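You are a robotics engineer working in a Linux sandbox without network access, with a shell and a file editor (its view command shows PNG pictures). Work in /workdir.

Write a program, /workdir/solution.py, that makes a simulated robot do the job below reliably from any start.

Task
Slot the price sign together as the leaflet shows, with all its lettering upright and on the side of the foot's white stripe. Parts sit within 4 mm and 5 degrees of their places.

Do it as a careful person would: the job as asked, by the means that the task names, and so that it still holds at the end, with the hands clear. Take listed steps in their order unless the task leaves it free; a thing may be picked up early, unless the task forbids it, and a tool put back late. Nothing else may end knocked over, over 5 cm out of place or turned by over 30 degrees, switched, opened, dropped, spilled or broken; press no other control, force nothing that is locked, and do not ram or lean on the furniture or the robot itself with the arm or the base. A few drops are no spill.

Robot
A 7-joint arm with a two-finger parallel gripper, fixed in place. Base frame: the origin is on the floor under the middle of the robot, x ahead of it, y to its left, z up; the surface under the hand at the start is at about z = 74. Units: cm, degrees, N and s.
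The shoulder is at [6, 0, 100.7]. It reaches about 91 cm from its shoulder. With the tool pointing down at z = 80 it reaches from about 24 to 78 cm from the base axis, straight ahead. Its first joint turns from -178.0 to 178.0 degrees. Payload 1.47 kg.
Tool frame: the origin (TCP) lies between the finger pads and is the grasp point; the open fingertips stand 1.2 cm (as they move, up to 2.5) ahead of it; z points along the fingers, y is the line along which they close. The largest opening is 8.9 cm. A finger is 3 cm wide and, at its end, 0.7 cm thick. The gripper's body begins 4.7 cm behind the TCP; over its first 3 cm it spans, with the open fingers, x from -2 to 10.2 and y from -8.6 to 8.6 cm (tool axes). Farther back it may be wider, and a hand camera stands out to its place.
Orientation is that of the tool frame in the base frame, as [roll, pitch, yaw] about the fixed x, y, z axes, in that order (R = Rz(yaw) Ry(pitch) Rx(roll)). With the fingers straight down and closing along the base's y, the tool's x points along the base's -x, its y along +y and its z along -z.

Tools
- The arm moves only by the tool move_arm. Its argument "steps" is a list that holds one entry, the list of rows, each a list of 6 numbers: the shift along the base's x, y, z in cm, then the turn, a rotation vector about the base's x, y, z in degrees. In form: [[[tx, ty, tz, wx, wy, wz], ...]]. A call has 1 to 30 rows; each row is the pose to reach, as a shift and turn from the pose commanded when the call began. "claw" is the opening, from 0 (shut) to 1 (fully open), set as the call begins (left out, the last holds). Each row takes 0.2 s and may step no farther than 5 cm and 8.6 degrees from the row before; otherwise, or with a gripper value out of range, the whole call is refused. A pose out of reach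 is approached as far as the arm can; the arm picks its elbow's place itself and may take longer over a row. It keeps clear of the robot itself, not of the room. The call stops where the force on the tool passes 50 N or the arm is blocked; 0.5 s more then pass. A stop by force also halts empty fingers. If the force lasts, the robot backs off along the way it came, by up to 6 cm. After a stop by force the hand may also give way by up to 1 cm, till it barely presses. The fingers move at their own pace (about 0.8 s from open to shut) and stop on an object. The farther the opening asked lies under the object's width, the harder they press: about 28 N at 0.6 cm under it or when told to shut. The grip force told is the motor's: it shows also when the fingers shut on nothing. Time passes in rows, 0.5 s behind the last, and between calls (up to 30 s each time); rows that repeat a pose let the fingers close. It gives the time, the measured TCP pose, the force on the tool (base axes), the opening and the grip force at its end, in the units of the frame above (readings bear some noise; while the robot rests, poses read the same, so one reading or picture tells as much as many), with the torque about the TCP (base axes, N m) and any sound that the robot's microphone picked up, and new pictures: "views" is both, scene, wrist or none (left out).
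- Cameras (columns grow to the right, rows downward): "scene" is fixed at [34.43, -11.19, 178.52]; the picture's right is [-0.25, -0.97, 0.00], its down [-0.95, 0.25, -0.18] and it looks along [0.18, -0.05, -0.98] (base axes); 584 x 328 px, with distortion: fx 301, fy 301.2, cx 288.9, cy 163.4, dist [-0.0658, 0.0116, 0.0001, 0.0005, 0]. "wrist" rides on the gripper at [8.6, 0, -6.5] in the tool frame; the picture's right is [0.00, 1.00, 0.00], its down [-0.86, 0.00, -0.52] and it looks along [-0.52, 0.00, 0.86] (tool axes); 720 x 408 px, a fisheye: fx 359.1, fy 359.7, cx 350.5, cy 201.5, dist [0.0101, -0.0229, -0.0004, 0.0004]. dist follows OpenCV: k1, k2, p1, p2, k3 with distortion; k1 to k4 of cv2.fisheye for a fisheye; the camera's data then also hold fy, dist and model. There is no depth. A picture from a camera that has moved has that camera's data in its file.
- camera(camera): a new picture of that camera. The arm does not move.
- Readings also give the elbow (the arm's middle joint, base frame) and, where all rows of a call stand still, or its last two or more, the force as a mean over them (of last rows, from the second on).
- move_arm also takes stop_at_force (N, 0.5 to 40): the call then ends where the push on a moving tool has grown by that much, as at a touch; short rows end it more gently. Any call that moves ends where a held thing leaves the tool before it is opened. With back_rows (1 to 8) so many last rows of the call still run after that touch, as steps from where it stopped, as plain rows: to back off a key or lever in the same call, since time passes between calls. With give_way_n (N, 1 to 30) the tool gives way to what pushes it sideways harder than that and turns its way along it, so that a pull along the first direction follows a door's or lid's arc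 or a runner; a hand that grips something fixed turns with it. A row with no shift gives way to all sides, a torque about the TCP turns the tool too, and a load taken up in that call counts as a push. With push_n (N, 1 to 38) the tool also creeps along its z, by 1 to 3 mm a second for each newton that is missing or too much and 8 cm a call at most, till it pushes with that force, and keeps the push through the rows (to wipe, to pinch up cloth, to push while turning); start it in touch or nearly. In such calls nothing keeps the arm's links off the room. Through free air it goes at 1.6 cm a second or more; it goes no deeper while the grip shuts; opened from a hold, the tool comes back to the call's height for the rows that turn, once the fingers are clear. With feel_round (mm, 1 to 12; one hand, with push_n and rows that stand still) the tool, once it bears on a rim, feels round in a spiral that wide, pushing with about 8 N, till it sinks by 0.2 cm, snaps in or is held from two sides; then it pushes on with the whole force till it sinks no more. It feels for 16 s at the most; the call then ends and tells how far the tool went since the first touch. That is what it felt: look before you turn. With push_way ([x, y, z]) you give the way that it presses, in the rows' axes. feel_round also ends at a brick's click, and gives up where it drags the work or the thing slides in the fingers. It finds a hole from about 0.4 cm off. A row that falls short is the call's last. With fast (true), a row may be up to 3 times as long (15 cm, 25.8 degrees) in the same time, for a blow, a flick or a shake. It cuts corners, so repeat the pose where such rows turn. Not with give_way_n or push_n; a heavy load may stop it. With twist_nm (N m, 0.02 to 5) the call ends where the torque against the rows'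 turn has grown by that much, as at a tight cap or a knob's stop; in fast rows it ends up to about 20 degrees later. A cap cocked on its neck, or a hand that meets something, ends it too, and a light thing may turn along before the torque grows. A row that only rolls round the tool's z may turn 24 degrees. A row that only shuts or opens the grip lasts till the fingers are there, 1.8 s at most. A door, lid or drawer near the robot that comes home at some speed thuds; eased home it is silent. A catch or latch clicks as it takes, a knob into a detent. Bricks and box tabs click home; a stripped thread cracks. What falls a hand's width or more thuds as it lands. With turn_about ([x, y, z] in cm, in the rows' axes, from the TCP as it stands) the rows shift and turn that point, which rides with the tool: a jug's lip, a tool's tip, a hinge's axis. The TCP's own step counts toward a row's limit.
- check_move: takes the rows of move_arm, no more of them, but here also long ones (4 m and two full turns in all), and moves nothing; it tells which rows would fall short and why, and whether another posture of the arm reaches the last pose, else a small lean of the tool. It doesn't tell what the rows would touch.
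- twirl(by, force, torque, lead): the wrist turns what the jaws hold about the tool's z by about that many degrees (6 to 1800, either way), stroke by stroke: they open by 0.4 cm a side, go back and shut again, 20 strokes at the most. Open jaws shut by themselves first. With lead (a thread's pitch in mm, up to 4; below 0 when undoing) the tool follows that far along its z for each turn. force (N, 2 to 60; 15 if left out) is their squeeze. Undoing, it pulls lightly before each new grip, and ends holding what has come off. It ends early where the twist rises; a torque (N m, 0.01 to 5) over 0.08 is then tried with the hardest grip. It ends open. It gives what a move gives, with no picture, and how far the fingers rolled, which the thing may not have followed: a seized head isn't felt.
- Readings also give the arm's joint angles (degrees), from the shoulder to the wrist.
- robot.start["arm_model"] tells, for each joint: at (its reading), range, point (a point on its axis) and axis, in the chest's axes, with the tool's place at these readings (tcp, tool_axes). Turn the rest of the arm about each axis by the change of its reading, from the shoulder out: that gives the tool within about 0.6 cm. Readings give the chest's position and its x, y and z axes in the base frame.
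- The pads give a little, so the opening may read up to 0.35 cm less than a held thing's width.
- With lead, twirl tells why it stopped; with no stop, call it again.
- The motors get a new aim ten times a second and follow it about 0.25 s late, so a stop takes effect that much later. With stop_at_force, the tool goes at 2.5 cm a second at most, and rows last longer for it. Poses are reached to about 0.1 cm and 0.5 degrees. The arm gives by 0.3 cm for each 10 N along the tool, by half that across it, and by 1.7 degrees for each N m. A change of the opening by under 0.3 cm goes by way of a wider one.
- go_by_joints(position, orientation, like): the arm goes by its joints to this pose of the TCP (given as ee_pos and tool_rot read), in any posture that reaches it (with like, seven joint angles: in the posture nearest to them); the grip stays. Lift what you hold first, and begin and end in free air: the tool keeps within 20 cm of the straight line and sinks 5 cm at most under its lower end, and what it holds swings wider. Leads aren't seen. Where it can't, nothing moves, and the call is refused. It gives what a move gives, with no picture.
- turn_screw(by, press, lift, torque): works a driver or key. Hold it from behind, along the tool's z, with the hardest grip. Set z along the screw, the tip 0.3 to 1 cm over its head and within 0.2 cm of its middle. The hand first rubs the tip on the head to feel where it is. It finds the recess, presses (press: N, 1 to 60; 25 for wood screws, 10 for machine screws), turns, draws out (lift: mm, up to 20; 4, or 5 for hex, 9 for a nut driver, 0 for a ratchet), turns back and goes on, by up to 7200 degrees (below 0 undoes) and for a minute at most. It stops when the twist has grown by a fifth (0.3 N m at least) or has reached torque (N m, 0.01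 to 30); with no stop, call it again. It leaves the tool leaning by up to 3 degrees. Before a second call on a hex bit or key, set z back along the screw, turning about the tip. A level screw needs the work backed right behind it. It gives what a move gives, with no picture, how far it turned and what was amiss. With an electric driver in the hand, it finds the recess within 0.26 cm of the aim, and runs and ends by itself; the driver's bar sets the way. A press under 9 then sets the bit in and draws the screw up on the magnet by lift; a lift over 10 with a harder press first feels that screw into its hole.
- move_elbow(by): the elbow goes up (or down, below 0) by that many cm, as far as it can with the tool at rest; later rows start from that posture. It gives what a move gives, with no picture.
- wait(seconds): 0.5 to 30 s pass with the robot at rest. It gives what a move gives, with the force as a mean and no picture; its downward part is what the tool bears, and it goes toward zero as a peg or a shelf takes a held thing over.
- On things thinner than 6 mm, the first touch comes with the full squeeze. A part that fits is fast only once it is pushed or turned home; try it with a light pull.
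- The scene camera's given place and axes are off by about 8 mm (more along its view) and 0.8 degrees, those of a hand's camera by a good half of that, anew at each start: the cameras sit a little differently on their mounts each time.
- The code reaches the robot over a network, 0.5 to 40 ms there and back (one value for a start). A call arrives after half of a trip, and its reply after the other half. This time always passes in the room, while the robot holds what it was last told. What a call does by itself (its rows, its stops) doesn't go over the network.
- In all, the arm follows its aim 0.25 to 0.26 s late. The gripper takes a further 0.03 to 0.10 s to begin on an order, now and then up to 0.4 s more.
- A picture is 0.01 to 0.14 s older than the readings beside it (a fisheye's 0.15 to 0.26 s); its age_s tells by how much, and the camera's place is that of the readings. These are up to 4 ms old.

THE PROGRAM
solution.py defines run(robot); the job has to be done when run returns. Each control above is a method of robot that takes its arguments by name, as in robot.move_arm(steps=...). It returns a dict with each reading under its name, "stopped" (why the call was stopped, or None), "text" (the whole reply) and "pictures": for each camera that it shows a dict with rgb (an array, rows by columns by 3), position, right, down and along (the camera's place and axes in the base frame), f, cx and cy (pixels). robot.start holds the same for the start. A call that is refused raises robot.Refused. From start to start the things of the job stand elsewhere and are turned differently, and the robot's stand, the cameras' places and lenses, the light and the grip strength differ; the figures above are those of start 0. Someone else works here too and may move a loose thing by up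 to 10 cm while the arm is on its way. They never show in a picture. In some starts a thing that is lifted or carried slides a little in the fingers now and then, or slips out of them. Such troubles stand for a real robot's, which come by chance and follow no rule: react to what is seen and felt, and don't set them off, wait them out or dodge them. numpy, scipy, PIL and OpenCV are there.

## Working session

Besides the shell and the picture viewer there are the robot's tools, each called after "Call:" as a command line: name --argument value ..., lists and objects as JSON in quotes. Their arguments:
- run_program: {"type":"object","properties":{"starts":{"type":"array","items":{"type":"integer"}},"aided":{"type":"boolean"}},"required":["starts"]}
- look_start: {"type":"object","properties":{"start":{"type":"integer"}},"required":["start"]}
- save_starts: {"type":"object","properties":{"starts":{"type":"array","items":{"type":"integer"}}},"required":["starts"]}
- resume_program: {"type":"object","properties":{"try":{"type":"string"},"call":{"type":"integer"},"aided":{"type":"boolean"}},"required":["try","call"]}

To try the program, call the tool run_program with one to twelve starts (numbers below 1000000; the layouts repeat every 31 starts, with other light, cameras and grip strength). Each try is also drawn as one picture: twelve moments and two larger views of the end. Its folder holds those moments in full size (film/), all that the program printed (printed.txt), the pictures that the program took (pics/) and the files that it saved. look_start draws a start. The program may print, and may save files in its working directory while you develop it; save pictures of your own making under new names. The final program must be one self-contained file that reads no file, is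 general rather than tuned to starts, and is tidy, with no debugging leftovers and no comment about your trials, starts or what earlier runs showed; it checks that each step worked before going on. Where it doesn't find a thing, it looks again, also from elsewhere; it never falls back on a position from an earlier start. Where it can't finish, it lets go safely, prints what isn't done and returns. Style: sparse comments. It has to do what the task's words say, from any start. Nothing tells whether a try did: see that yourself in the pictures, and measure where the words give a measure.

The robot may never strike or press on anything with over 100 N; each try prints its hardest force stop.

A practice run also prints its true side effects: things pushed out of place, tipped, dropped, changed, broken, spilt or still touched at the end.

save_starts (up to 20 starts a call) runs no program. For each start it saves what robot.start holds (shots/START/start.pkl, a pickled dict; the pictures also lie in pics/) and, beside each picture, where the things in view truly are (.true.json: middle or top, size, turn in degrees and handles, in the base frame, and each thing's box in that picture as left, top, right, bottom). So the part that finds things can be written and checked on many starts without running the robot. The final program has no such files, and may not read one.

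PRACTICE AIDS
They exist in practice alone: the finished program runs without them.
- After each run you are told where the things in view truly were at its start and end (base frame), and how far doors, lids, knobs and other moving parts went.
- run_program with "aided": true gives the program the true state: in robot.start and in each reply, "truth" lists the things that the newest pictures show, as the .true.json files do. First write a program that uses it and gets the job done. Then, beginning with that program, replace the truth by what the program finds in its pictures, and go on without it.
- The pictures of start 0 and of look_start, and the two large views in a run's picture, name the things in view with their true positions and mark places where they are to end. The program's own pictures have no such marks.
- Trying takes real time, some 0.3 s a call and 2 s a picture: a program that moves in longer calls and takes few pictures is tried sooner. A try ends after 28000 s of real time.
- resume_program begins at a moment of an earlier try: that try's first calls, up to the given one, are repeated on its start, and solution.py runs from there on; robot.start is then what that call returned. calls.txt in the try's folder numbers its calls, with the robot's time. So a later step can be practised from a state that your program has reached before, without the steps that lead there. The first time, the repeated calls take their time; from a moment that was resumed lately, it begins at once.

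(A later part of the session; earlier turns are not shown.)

View /workdir/v/a.png

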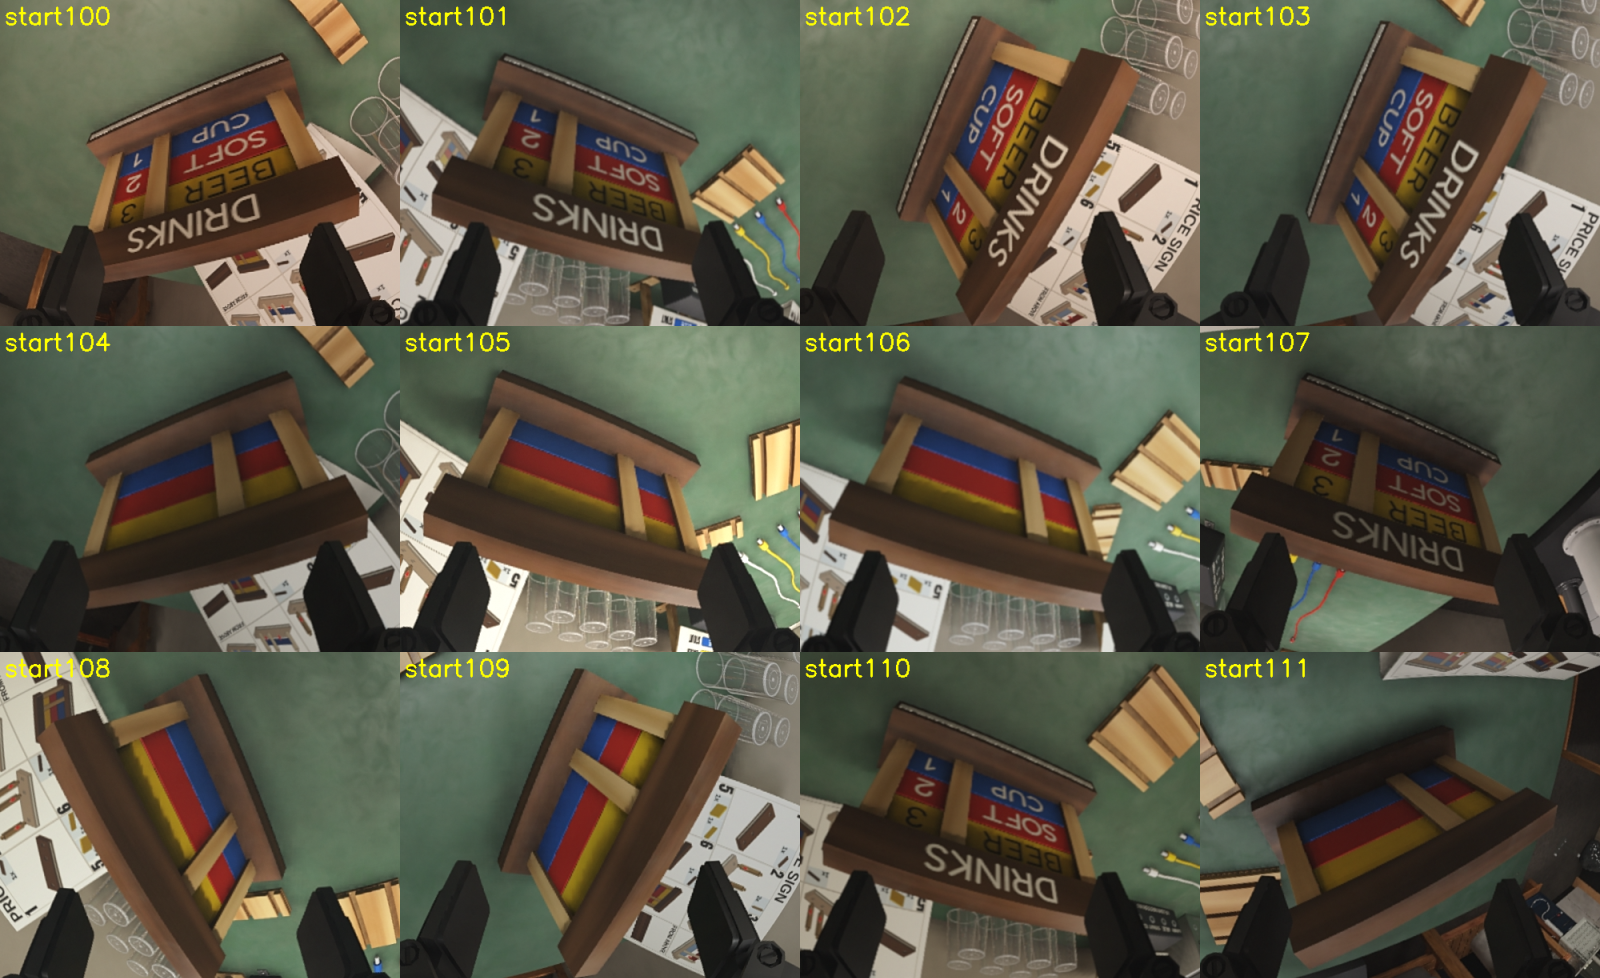

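Call:
run_program --starts '[112,113,114,115,116,117,118,119,120,121,122,123]'

```text
start 112: the program ran to its end; ended at 693 s after 289 calls; force stops 0; side effects: none; picture: runs/031_start112/film.png
truly, at the start (base frame, cm): sign foot middle [72.1, -7.9, 75.4], turned 76.0 degrees; grooved upright middle [52.9, -27.0, 75.1], turned -74.0 degrees; grooved upright middle [55.3, -35.9, 75.1], turned -98.0 degrees; grooved upright middle [62.4, -43.5, 75.1], turned -103.0 degrees; blue name slat middle [55.9, 18.9, 76.9], turned -53.0 degrees; red name slat middle [47.0, 12.3, 76.9], turned -53.0 degrees; yellow name slat middle [51.5, 15.6, 76.9], turned -53.0 degrees; blue price slat middle [74.3, 14.7, 76.9], turned -82.0 degrees; red price slat middle [79.7, 15.5, 76.9], turned -82.0 degrees; yellow price slat middle [68.8, 13.9, 76.9], turned -82.0 degrees; header rail middle [43.5, -12.1, 76.2], turned -3.0 degrees; name slat rest middle [51.5, 15.6, 74.8], turned -53.0 degrees; price slat rest middle [74.3, 14.7, 74.8], turned -82.0 degrees
truly, at the end (base frame, cm): sign foot middle [68.7, -7.7, 75.4], turned 77.0 degrees; grooved upright middle [71.3, 3.5, 83.8], turned -103.0 degrees; grooved upright middle [69.6, -3.8, 83.8], turned 77.0 degrees; grooved upright middle [66.0, -18.9, 83.8], turned 77.0 degrees; blue name slat middle [67.8, -11.2, 79.1], turned 77.0 degrees; red name slat middle [67.8, -11.2, 83.7], turned 77.0 degrees; yellow name slat middle [67.8, -11.3, 88.3], turned 77.0 degrees; blue price slat middle [70.4, -0.1, 79.1], turned 77.0 degrees; red price slat middle [70.4, -0.1, 83.7], turned 77.0 degrees; yellow price slat middle [70.5, -0.1, 88.3], turned 77.0 degrees; header rail middle [68.6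, -7.6, 93.0], turned 77.0 degrees; name slat rest middle [51.7, 15.8, 74.8], turned -53.0 degrees; price slat rest middle [74.2, 14.7, 74.8], turned -82.0 degrees; plastic cup middle [96.5, 4.0, 80.4], turned 90.0 degrees

start 113: the program ran to its end; ended at 765 s after 344 calls; force stops 0; side effects: none; picture: runs/031_start113/film.png
truly, at the start (base frame, cm): sign foot middle [68.4, -18.9, 75.4], turned -80.0 degrees; grooved upright middle [50.3, -37.4, 75.1], turned -119.0 degrees; grooved upright middle [61.0, -46.8, 75.1], turned -93.0 degrees; grooved upright middle [51.2, -53.8, 75.1], turned -99.0 degrees; blue name slat middle [57.9, -1.2, 76.9], turned -89.0 degrees; red name slat middle [46.9, -1.4, 76.9], turned -89.0 degrees; yellow name slat middle [52.4, -1.3, 76.9], turned -89.0 degrees; blue price slat middle [76.3, 1.8, 76.9], turned -94.0 degrees; red price slat middle [81.8, 1.4, 76.9], turned -94.0 degrees; yellow price slat middle [70.8, 2.3, 76.9], turned -94.0 degrees; header rail middle [41.0, -23.1, 76.2], turned 24.0 degrees; name slat rest middle [52.4, -1.3, 74.8], turned -89.0 degrees
truly, at the end (base frame, cm): sign foot middle [65.0, -17.9, 75.4], turned -92.0 degrees; grooved upright middle [64.8, -21.9, 83.8], turned 88.0 degrees; grooved upright middle [64.5, -29.4, 83.8], turned 88.0 degrees; grooved upright middle [65.4, -6.4, 83.8], turned 88.0 degrees; blue name slat middle [65.1, -14.1, 79.1], turned -92.0 degrees; red name slat middle [65.1, -14.2, 83.7], turned -92.0 degrees; yellow name slat middle [65.1, -14.1, 88.3], turned -92.0 degrees; blue price slat middle [64.6, -25.8, 79.1], turned -92.0 degrees; red price slat middle [64.7, -25.7, 83.7], turned -92.0 degrees; yellow price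 slat middle [64.6, -25.6, 88.3], turned -92.0 degrees; header rail middle [65.0, -17.9, 93.1], turned -92.0 degrees; name slat rest middle [52.3, -1.3, 74.8], turned -89.0 degrees; price slat rest middle [76.2, 1.9, 74.8], turned -94.0 degrees; price sign leaflet middle [89.8, -33.6, 87.3], turned -87.0 degrees

start 114: the program ran to its end; ended at 697 s after 295 calls; force stops 0; side effects: none; picture: runs/031_start114/film.png
truly, at the start (base frame, cm): sign foot middle [73.8, -17.9, 75.4], turned -94.0 degrees; grooved upright middle [65.5, -40.2, 75.1], turned -88.0 degrees; grooved upright middle [59.6, -46.7, 75.1], turned -89.0 degrees; grooved upright middle [67.2, -52.3, 75.1], turned -84.0 degrees; blue name slat middle [53.0, 7.2, 76.9], turned -93.0 degrees; red name slat middle [42.0, 7.6, 76.9], turned -93.0 degrees; yellow name slat middle [47.5, 7.4, 76.9], turned -93.0 degrees; blue price slat middle [69.4, 8.6, 76.9], turned -82.0 degrees; red price slat middle [74.9, 9.3, 76.9], turned -82.0 degrees; yellow price slat middle [64.0, 7.8, 76.9], turned -82.0 degrees; header rail middle [47.7, -26.0, 76.2], turned 41.0 degrees; name slat rest middle [47.5, 7.4, 74.8], turned -93.0 degrees; price slat rest middle [69.4, 8.6, 74.8], turned -82.0 degrees; red line plug middle [50.0, 23.4, 74.8], turned -18.0 degrees; blue line plug middle [55.4, 23.4, 74.8], turned -18.0 degrees; yellow line plug middle [60.8, 23.4, 74.8], turned -18.0 degrees
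truly, at the end (base frame, cm): sign foot middle [66.2, -15.7, 75.4], turned -95.0 degrees; grooved upright middle [65.2, -27.2, 83.8], turned 85.0 degrees; grooved upright middle [65.9, -19.7, 83.8], turned 85.0 degrees; grooved upright middle [67.2, -4.3, 83.8], turned 85.0 degrees; blue name slat middle [66.5, -12.0, 79.1], turned -95.0 degrees; red name slat middle [66.6, -12.0, 83.7], turned -95.0 degrees; yellow name slat middle [66.6, -11.9, 88.3], turned -95.0 degrees; blue price slat middle [65.5, -23.5, 79.1], turned -95.0 degrees; red price slat middle [65.5, -23.4, 83.7], turned -96.0 degrees; yellow price slat middle [65.5, -23.4, 88.3], turned -95.0 degrees; header rail middle [66.2, -15.7, 93.0], turned -95.0 degrees; name slat rest middle [47.5, 7.4, 74.8], turned -93.0 degrees; price slat rest middle [69.4, 8.6, 74.8], turned -82.0 degrees; plastic cup middle [91.5, -6.0, 80.4], turned 90.0 degrees; price sign leaflet middle [91.9, -32.5, 87.3], turned -90.0 degrees

start 115: the program ran to its end; ended at 685 s after 307 calls; force stops 0; side effects: none; picture: runs/031_start115/film.png
truly, at the start (base frame, cm): sign foot middle [54.4, -20.1, 75.4], turned 14.0 degrees; grooved upright middle [54.4, -38.0, 75.1], turned -66.0 degrees; grooved upright middle [56.0, -46.8, 75.1], turned -89.0 degrees; grooved upright middle [58.9, -55.4, 75.1], turned -105.0 degrees; blue name slat middle [52.2, 0.2, 76.9], turned -97.0 degrees; red name slat middle [41.3, 1.5, 76.9], turned -97.0 degrees; yellow name slat middle [46.7, 0.9, 76.9], turned -97.0 degrees; blue price slat middle [74.9, 4.0, 76.9], turned -80.0 degrees; red price slat middle [80.3, 5.0, 76.9], turned -80.0 degrees; yellow price slat middle [69.5, 3.0, 76.9],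 turned -80.0 degrees; header rail middle [75.4, -16.8, 76.2], turned -80.0 degrees
truly, at the end (base frame, cm): sign foot middle [54.4, -20.1, 75.4], turned 14.0 degrees; grooved upright middle [65.5, -17.3, 83.8], turned 14.0 degrees; grooved upright middle [58.3, -19.1, 83.8], turned 14.0 degrees; grooved upright middle [43.2, -22.9, 83.8], turned -166.0 degrees; blue name slat middle [50.7, -21.0, 79.1], turned 14.0 degrees; red name slat middle [50.7, -21.0, 83.7], turned 14.0 degrees; yellow name slat middle [50.8, -21.0, 88.3], turned 14.0 degrees; blue price slat middle [61.8, -18.2, 79.1], turned 14.0 degrees; red price slat middle [61.8, -18.2, 83.7], turned 14.0 degrees; yellow price slat middle [61.9, -18.2, 88.3], turned 14.0 degrees; header rail middle [54.4, -20.1, 93.0], turned 14.0 degrees; name slat rest middle [46.7, 0.9, 74.8], turned -97.0 degrees; price slat rest middle [74.8, 4.0, 74.8], turned -79.0 degrees; plastic cup middle [91.5, -6.0, 80.4], turned 90.0 degrees; plastic cup middle [91.3, 1.7, 80.4], turned 130.0 degrees; blue line plug middle [55.4, 23.4, 74.8], turned -18.0 degrees

start 116: the program ran to its end; ended at 576 s after 257 calls; force stops 0; side effects: none; picture: runs/031_start116/film.png
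truly, at the start (base frame, cm): sign foot middle [64.5, -18.7, 75.4], turned -167.0 degrees; grooved upright middle [59.7, -36.9, 75.1], turned -100.0 degrees; grooved upright middle [50.5, -47.5, 75.1], turned -62.0 degrees; grooved upright middle [57.5, -56.5, 75.1], turned -89.0 degrees; blue name slat middle [62.8, -0.7, 76.9], turned -92.0 degrees; red name slat middle [51.8, -0.3, 76.9], turned -92.0 degrees; yellow name slat middle [57.3, -0.5, 76.9], turned -92.0 degrees; blue price slat middle [74.5, 2.3, 76.9], turned -100.0 degrees; red price slat middle [79.9, 1.4, 76.9], turned -100.0 degrees; yellow price slat middle [69.1, 3.2, 76.9], turned -100.0 degrees; header rail middle [36.8, -21.5, 76.2], turned -93.0 degrees; name slat rest middle [57.3, -0.5, 74.8], turned -92.0 degrees; red line plug middle [50.0, 18.4, 74.8], turned -18.0 degrees
truly, at the end (base frame, cm): sign foot middle [64.4, -18.7, 75.4], turned -167.0 degrees; grooved upright middle [75.6, -16.1, 83.8], turned 13.0 degrees; grooved upright middle [60.5, -19.5, 83.8], turned 13.0 degrees; grooved upright middle [53.2, -21.2, 83.8], turned -167.0 degrees; blue name slat middle [68.1, -17.8, 79.1], turned -167.0 degrees; red name slat middle [68.0, -17.8, 83.7], turned -167.0 degrees; yellow name slat middle [68.0, -17.8, 88.3], turned -167.0 degrees; blue price slat middle [56.8, -20.3, 79.1], turned -167.0 degrees; red price slat middle [56.9, -20.3, 83.7], turned -167.0 degrees; yellow price slat middle [56.7, -20.4, 88.3], turned -167.0 degrees; header rail middle [64.4, -18.6, 93.1], turned -167.0 degrees; name slat rest middle [57.1, -0.5, 74.8], turned -92.0 degrees; price slat rest middle [74.5, 2.3, 74.8], turned -100.0 degrees; plastic cup middle [91.5, -11.0, 80.4],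 turned 90.0 degrees; plastic cup middle [91.3, -3.3, 80.4], turned 130.0 degrees; plastic cup middle [91.1, 4.4, 80.4], turned 170.0 degrees

start 117: the program ran to its end; ended at 886 s after 375 calls; force stops 0; side effects: none; picture: runs/031_start117/film.png
truly, at the start (base frame, cm): sign foot middle [68.2, -18.0, 75.4], turned -87.0 degrees; grooved upright middle [52.9, -29.3, 75.1], turned -120.0 degrees; grooved upright middle [52.9, -42.1, 75.1], turned -89.0 degrees; grooved upright middle [57.2, -50.2, 75.1], turned -72.0 degrees; blue name slat middle [51.6, 7.2, 76.9], turned -97.0 degrees; red name slat middle [40.7, 8.6, 76.9], turned -97.0 degrees; yellow name slat middle [46.1, 7.9, 76.9], turned -97.0 degrees; blue price slat middle [75.1, 5.0, 76.9], turned -78.0 degrees; red price slat middle [80.5, 6.1, 76.9], turned -78.0 degrees; yellow price slat middle [69.7, 3.9, 76.9], turned -78.0 degrees; header rail middle [41.1, -13.0, 76.2], turned 154.0 degrees; red line plug middle [50.0, 23.4, 74.8], turned -18.0 degrees; blue line plug middle [55.4, 23.4, 74.8], turned -18.0 degrees; yellow line plug middle [60.8, 23.4, 74.8], turned -18.0 degrees; name slat rest middle [46.1, 7.9, 74.8], turned -97.0 degrees; white line plug middle [66.2, 23.4, 74.8], turned -18.0 degrees
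truly, at the end (base frame, cm): sign foot middle [64.8, -17.0, 75.4], turned -88.0 degrees; grooved upright middle [65.2, -28.5, 83.8], turned 92.0 degrees; grooved upright middle [64.9, -21.1, 83.8], turned 93.0 degrees; grooved upright middle [64.3, -5.6, 83.8], turned 92.0 degrees; blue name slat middle [64.6, -13.3, 79.1], turned -88.0 degrees; red name slat middle [64.6, -13.2, 83.7], turned -88.0 degrees; yellow name slat middle [64.6, -13.3, 88.3], turned -88.0 degrees; blue price slat middle [65.1, -24.8, 79.1], turned -88.0 degrees; red price slat middle [65.1, -24.8, 83.7], turned -88.0 degrees; yellow price slat middle [65.1, -24.9, 88.3], turned -88.0 degrees; header rail middle [64.8, -17.0, 93.0], turned -88.0 degrees; price sign leaflet middle [86.4, -33.2, 87.3], turned -93.0 degrees; name slat rest middle [46.1, 7.9, 74.8], turned -97.0 degrees; price slat rest middle [75.0, 5.0, 74.8], turned -78.0 degrees

start 118: the program ran to its end; ended at 561 s after 255 calls; force stops 0; side effects: none; picture: runs/031_start118/film.png
truly, at the start (base frame, cm): sign foot middle [61.8, -21.8, 75.4], turned 144.0 degrees; grooved upright middle [60.5, -39.7, 75.1], turned -104.0 degrees; grooved upright middle [59.4, -47.2, 75.1], turned -93.0 degrees; grooved upright middle [59.1, -56.0, 75.1], turned -94.0 degrees; blue name slat middle [58.9, 7.3, 76.9], turned -96.0 degrees; red name slat middle [47.9, 8.5, 76.9], turned -96.0 degrees; yellow name slat middle [53.4, 7.9, 76.9], turned -96.0 degrees; blue price slat middle [73.7, 1.1, 76.9], turned -96.0 degrees; red price slat middle [79.2, 0.5, 76.9], turned -96.0 degrees; yellow price slat middle [68.2, 1.7, 76.9], turned -96.0 degrees; header rail middle [39.7, -27.3, 76.2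], turned 71.0 degrees
truly, at the end (base frame, cm): sign foot middle [61.8, -21.8, 75.4], turned 144.0 degrees; grooved upright middle [71.1, -28.5, 83.8], turned 144.0 degrees; grooved upright middle [58.5, -19.5, 83.8], turned -36.0 degrees; grooved upright middle [52.4, -15.1, 83.8], turned -35.0 degrees; blue name slat middle [64.8, -24.0, 79.1], turned 144.0 degrees; red name slat middle [64.8, -24.0, 83.7], turned 144.0 degrees; yellow name slat middle [64.8, -23.9, 88.3], turned 144.0 degrees; blue price slat middle [55.5, -17.2, 79.1], turned 144.0 degrees; red price slat middle [55.4, -17.3, 83.7], turned 145.0 degrees; yellow price slat middle [55.4, -17.2, 88.3], turned 145.0 degrees; header rail middle [61.7, -21.8, 93.0], turned 144.0 degrees; price sign leaflet middle [89.2, -33.5, 87.3], turned -86.0 degrees

start 119: the program ran to its end; ended at 725 s after 304 calls; force stops 0; side effects: none; picture: runs/031_start119/film.png
truly, at the start (base frame, cm): sign foot middle [66.7, -20.3, 75.4], turned -101.0 degrees; grooved upright middle [57.9, -40.4, 75.1], turned -96.0 degrees; grooved upright middle [63.8, -46.1, 75.1], turned -93.0 degrees; grooved upright middle [54.8, -54.3, 75.1], turned -94.0 degrees; blue name slat middle [51.7, -0.9, 76.9], turned -102.0 degrees; red name slat middle [40.9, 1.4, 76.9], turned -102.0 degrees; yellow name slat middle [46.3, 0.3, 76.9], turned -102.0 degrees; blue price slat middle [68.9, 9.7, 76.9], turned -96.0 degrees; red price slat middle [74.4, 9.2, 76.9], turned -96.0 degrees; yellow price slat middle [63.4, 10.2, 76.9], turned -96.0 degrees; header rail middle [43.8, -24.0, 76.2], turned -145.0 degrees; red line plug middle [50.0, 23.3, 74.8], turned -18.0 degrees; blue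 line plug middle [55.4, 23.3, 74.8], turned -18.0 degrees; yellow line plug middle [60.8, 23.3, 74.8], turned -18.0 degrees; white line plug middle [66.2, 23.3, 74.8], turned -18.0 degrees; name slat rest middle [46.3, 0.3, 74.8], turned -102.0 degrees
truly, at the end (base frame, cm): sign foot middle [66.7, -20.3, 75.4], turned -101.0 degrees; grooved upright middle [66.0, -24.3, 83.8], turned 80.0 degrees; grooved upright middle [68.9, -9.0, 83.8], turned 79.0 degrees; grooved upright middle [64.5, -31.6, 83.8], turned 79.0 degrees; blue name slat middle [67.4, -16.6, 79.1], turned -101.0 degrees; red name slat middle [67.4, -16.7, 83.7], turned -101.0 degrees; yellow name slat middle [67.4, -16.7, 88.3], turned -101.0 degrees; blue price slat middle [65.2, -28.0, 79.1], turned -101.0 degrees; red price slat middle [65.3, -28.0, 83.7], turned -102.0 degrees; yellow price slat middle [65.3, -28.0, 88.3], turned -101.0 degrees; header rail middle [66.7, -20.4, 93.0], turned -101.0 degrees; name slat rest middle [46.3, 0.3, 74.8], turned -102.0 degrees; price slat rest middle [68.8, 9.7, 74.8], turned -96.0 degrees; price sign leaflet middle [87.7, -33.3, 87.3], turned -92.0 degrees; plastic cup middle [91.5, -6.0, 80.4], turned 90.0 degrees

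start 120: the program ran to its end; ended at 962 s after 409 calls; force stops 0; side effects: none; picture: runs/031_start120/film.png
truly, at the start (base frame, cm): sign foot middle [63.4, 6.0, 75.4], turned 4.0 degrees; grooved upright middle [66.1, -7.4, 75.1], turned -64.0 degrees; grooved upright middle [68.3, -20.1, 75.1], turned -111.0 degrees; grooved upright middle [60.2, -35.3, 75.1], turned -55.0 degrees; blue name slat middle [56.6, 30.4, 76.9], turned -86.0 degrees; red name slat middle [45.6, 29.6, 76.9], turned -86.0 degrees; yellow name slat middle [51.1, 30.0, 76.9], turned -86.0 degrees; blue price slat middle [73.9, 23.5, 76.9], turned -76.0 degrees; red price slat middle [79.2, 24.9, 76.9], turned -76.0 degrees; yellow price slat middle [68.5, 22.2, 76.9], turned -76.0 degrees; header rail middle [37.2, 6.7, 76.2], turned 100.0 degrees; name slat rest middle [51.1, 30.0, 74.8], turned -86.0 degrees; red line plug middle [50.0, 43.3, 74.8], turned -18.0 degrees; blue line plug middle [55.4, 43.3, 74.8], turned -18.0 degrees; yellow line plug middle [60.8, 43.3, 74.8], turned -18.0 degrees; white line plug middle [66.2, 43.3, 74.8], turned -18.0 degrees
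truly, at the end (base frame, cm): sign foot middle [58.0, 1.7, 75.4], turned 4.0 degrees; grooved upright middle [46.5, 0.8, 83.8], turned 4.0 degrees; grooved upright middle [69.5, 2.5, 83.8], turned 4.0 degrees; grooved upright middle [62.0, 1.9, 83.8], turned 4.0 degrees; blue name slat middle [54.3, 1.4, 79.1], turned 4.0 degrees; red name slat middle [54.3, 1.4, 83.7], turned 4.0 degrees; yellow name slat middle [54.3, 1.3, 88.3], turned 4.0 degrees; blue price slat middle [65.7, 2.2, 79.1], turned 4.0 degrees; red price slat middle [65.7, 2.2, 83.7], turned 4.0 degrees; yellow price slat middle [65.8, 2.2, 88.3], turned 4.0 degrees; header rail middle [58.0, 1.6, 93.0], turned 4.0 degrees; price slat rest middle [73.8, 23.5, 74.8], turned -76.0 degrees; name slat rest middle [51.1, 30.0, 74.8], turned -86.0 degrees; plastic cup middle [91.5, 14.0, 80.4], turned 90.0 degrees; plastic cup middle [91.3, 21.7, 80.4], turned 130.0 degrees; plastic cup middle [91.1, 29.4, 80.4], turned 170.0 degrees

start 121: the program ran to its end; ended at 994 s after 413 calls; force stops 0; side effects: none; picture: runs/031_start121/film.png
truly, at the start (base frame, cm): sign foot middle [62.1, -8.2, 75.4], turned 94.0 degrees; grooved upright middle [58.8, -27.9, 75.1], turned -86.0 degrees; grooved upright middle [57.7, -36.9, 75.1], turned -86.0 degrees; grooved upright middle [51.5, -43.1, 75.1], turned -93.0 degrees; blue name slat middle [53.6, 15.8, 76.9], turned -85.0 degrees; red name slat middle [42.7, 14.9, 76.9], turned -85.0 degrees; yellow name slat middle [48.2, 15.3, 76.9], turned -85.0 degrees; blue price slat middle [73.2, 14.6, 76.9], turned -116.0 degrees; red price slat middle [78.1, 12.2, 76.9], turned -116.0 degrees; yellow price slat middle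 [68.2, 17.0, 76.9], turned -116.0 degrees; header rail middle [41.7, -23.2, 76.2], turned -83.0 degrees
truly, at the end (base frame, cm): sign foot middle [62.1, -8.2, 75.4], turned 94.0 degrees; grooved upright middle [63.0, -19.7, 83.8], turned 94.0 degrees; grooved upright middle [61.9, -4.2, 83.8], turned 94.0 degrees; grooved upright middle [61.3, 3.3, 83.8], turned 94.0 degrees; blue name slat middle [62.4, -11.9, 79.1], turned 94.0 degrees; red name slat middle [62.4, -11.9, 83.7], turned 94.0 degrees; yellow name slat middle [62.4, -12.0, 88.3], turned 94.0 degrees; blue price slat middle [61.6, -0.4, 79.1], turned 94.0 degrees; red price slat middle [61.6, -0.5, 83.7], turned 94.0 degrees; yellow price slat middle [61.6, -0.5, 88.3], turned 94.0 degrees; header rail middle [62.2, -8.2, 93.0], turned 94.0 degrees; name slat rest middle [48.1, 15.3, 74.8], turned -85.0 degrees; price sign leaflet middle [86.5, -25.3, 87.3], turned -104.0 degrees; price slat rest middle [73.1, 14.6, 74.8], turned -116.0 degrees

start 122: the program ran to its end; ended at 557 s after 252 calls; force stops 0; side effects: none; picture: runs/031_start122/film.png
truly, at the start (base frame, cm): sign foot middle [59.9, -31.4, 75.4], turned 171.0 degrees; grooved upright middle [51.5, -48.7, 75.1], turned -106.0 degrees; grooved upright middle [61.8, -56.3, 75.1], turned -84.0 degrees; grooved upright middle [51.0, -64.2, 75.1], turned -93.0 degrees; blue name slat middle [58.0, -3.1, 76.9], turned -97.0 degrees; red name slat middle [47.1, -1.7, 76.9], turned -97.0 degrees; yellow name slat middle [52.5, -2.4, 76.9], turned -97.0 degrees; blue price slat middle [69.7, -15.4, 76.9], turned -72.0 degrees; red price slat middle [75.0, -13.7, 76.9], turned -72.0 degrees; yellow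 price slat middle [64.5, -17.1, 76.9], turned -72.0 degrees; header rail middle [40.6, -15.8, 76.2], turned -178.0 degrees; name slat rest middle [52.5, -2.4, 74.8], turned -97.0 degrees; price slat rest middle [69.7, -15.4, 74.8], turned -72.0 degrees
truly, at the end (base frame, cm): sign foot middle [59.9, -31.4, 75.4], turned 171.0 degrees; grooved upright middle [71.2, -33.3, 83.8], turned -9.0 degrees; grooved upright middle [55.9, -30.8, 83.8], turned -9.0 degrees; grooved upright middle [48.5, -29.6, 83.8], turned 171.0 degrees; blue name slat middle [63.6, -32.0, 79.1], turned 171.0 degrees; red name slat middle [63.6, -32.0, 83.7], turned 171.0 degrees; yellow name slat middle [63.6, -32.1, 88.3], turned 171.0 degrees; blue price slat middle [52.2, -30.2, 79.1], turned 170.0 degrees; red price slat middle [52.2, -30.2, 83.7], turned 170.0 degrees; yellow price slat middle [52.2, -30.2, 88.3], turned 171.0 degrees; header rail middle [59.8, -31.4, 93.0], turned 171.0 degrees; price slat rest middle [69.9, -15.3, 74.8], turned -72.0 degrees; name slat rest middle [52.4, -2.4, 74.8], turned -97.0 degrees; plastic cup middle [91.5, -16.0, 80.4], turned 90.0 degrees; plastic cup middle [91.3, -8.3, 80.4], turned 130.0 degrees; plastic cup middle [91.1, -0.6, 80.4], turned 170.0 degrees

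start 123: the program ran to its end; ended at 664 s after 301 calls; force stops 0; side effects: none; picture: runs/031_start123/film.png
truly, at the start (base frame, cm): sign foot middle [55.7, -18.3, 75.4], turned 179.0 degrees; grooved upright middle [62.5, -31.0, 75.1], turned -112.0 degrees; grooved upright middle [60.1, -41.1, 75.1], turned -88.0 degrees; grooved upright middle [55.3, -48.4, 75.1], turned -105.0 degrees; blue name slat middle [61.7, 9.4, 76.9], turned -88.0 degrees; red name slat middle [50.7, 9.0, 76.9], turned -88.0 degrees; yellow name slat middle [56.2, 9.2, 76.9], turned -88.0 degrees; blue price slat middle [74.6, 4.6, 76.9], turned -104.0 degrees; red price slat middle [80.0, 3.3, 76.9], turned -104.0 degrees; yellow price slat middle [69.3, 5.9, 76.9], turned -104.0 degrees; header rail middle [42.0, 9.4, 76.2], turned -90.0 degrees; name slat rest middle [56.2, 9.2, 74.8], turned -88.0 degrees; price slat rest middle [74.6, 4.6, 74.8], turned -104.0 degrees; red line plug middle [50.0, 28.4, 74.8], turned -18.0 degrees; blue line plug middle [55.4, 28.4, 74.8], turned -18.0 degrees; yellow line plug middle [60.8, 28.4, 74.8], turned -18.0 degrees
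truly, at the end (base frame, cm): sign foot middle [55.7, -18.3, 75.4], turned 179.0 degrees; grooved upright middle [67.2, -18.6, 83.8], turned -2.0 degrees; grooved upright middle [51.7, -18.2, 83.8], turned 179.0 degrees; grooved upright middle [44.2, -18.1, 83.8], turned 178.0 degrees; blue name slat middle [59.4, -18.4, 79.1], turned 179.0 degrees; red name slat middle [59.5, -18.4, 83.7], turned 179.0 degrees; yellow name slat middle [59.5, -18.4, 88.3], turned 179.0 degrees; blue price slat middle [48.0, -18.2, 79.1], turned 179.0 degrees; red price slat middle [47.9, -18.1, 83.7], turned 178.0 degrees; yellow price slat middle [48.0, -18.2, 88.3], turned 179.0 degrees; header rail middle [55.7, -18.4, 93.1], turned 179.0 degrees; name slat rest middle [56.2, 9.2, 74.8], turned -88.0 degrees; price slat rest middle [74.3, 4.6, 74.8], turned -104.0 degrees; price sign leaflet middle [85.0, -28.3, 87.3], turned -86.0 degrees; plastic cup middle [91.5, -1.0, 80.4], turned 90.0 degrees; plastic cup middle [91.3, 6.7, 80.4], turned 130.0 degrees
```

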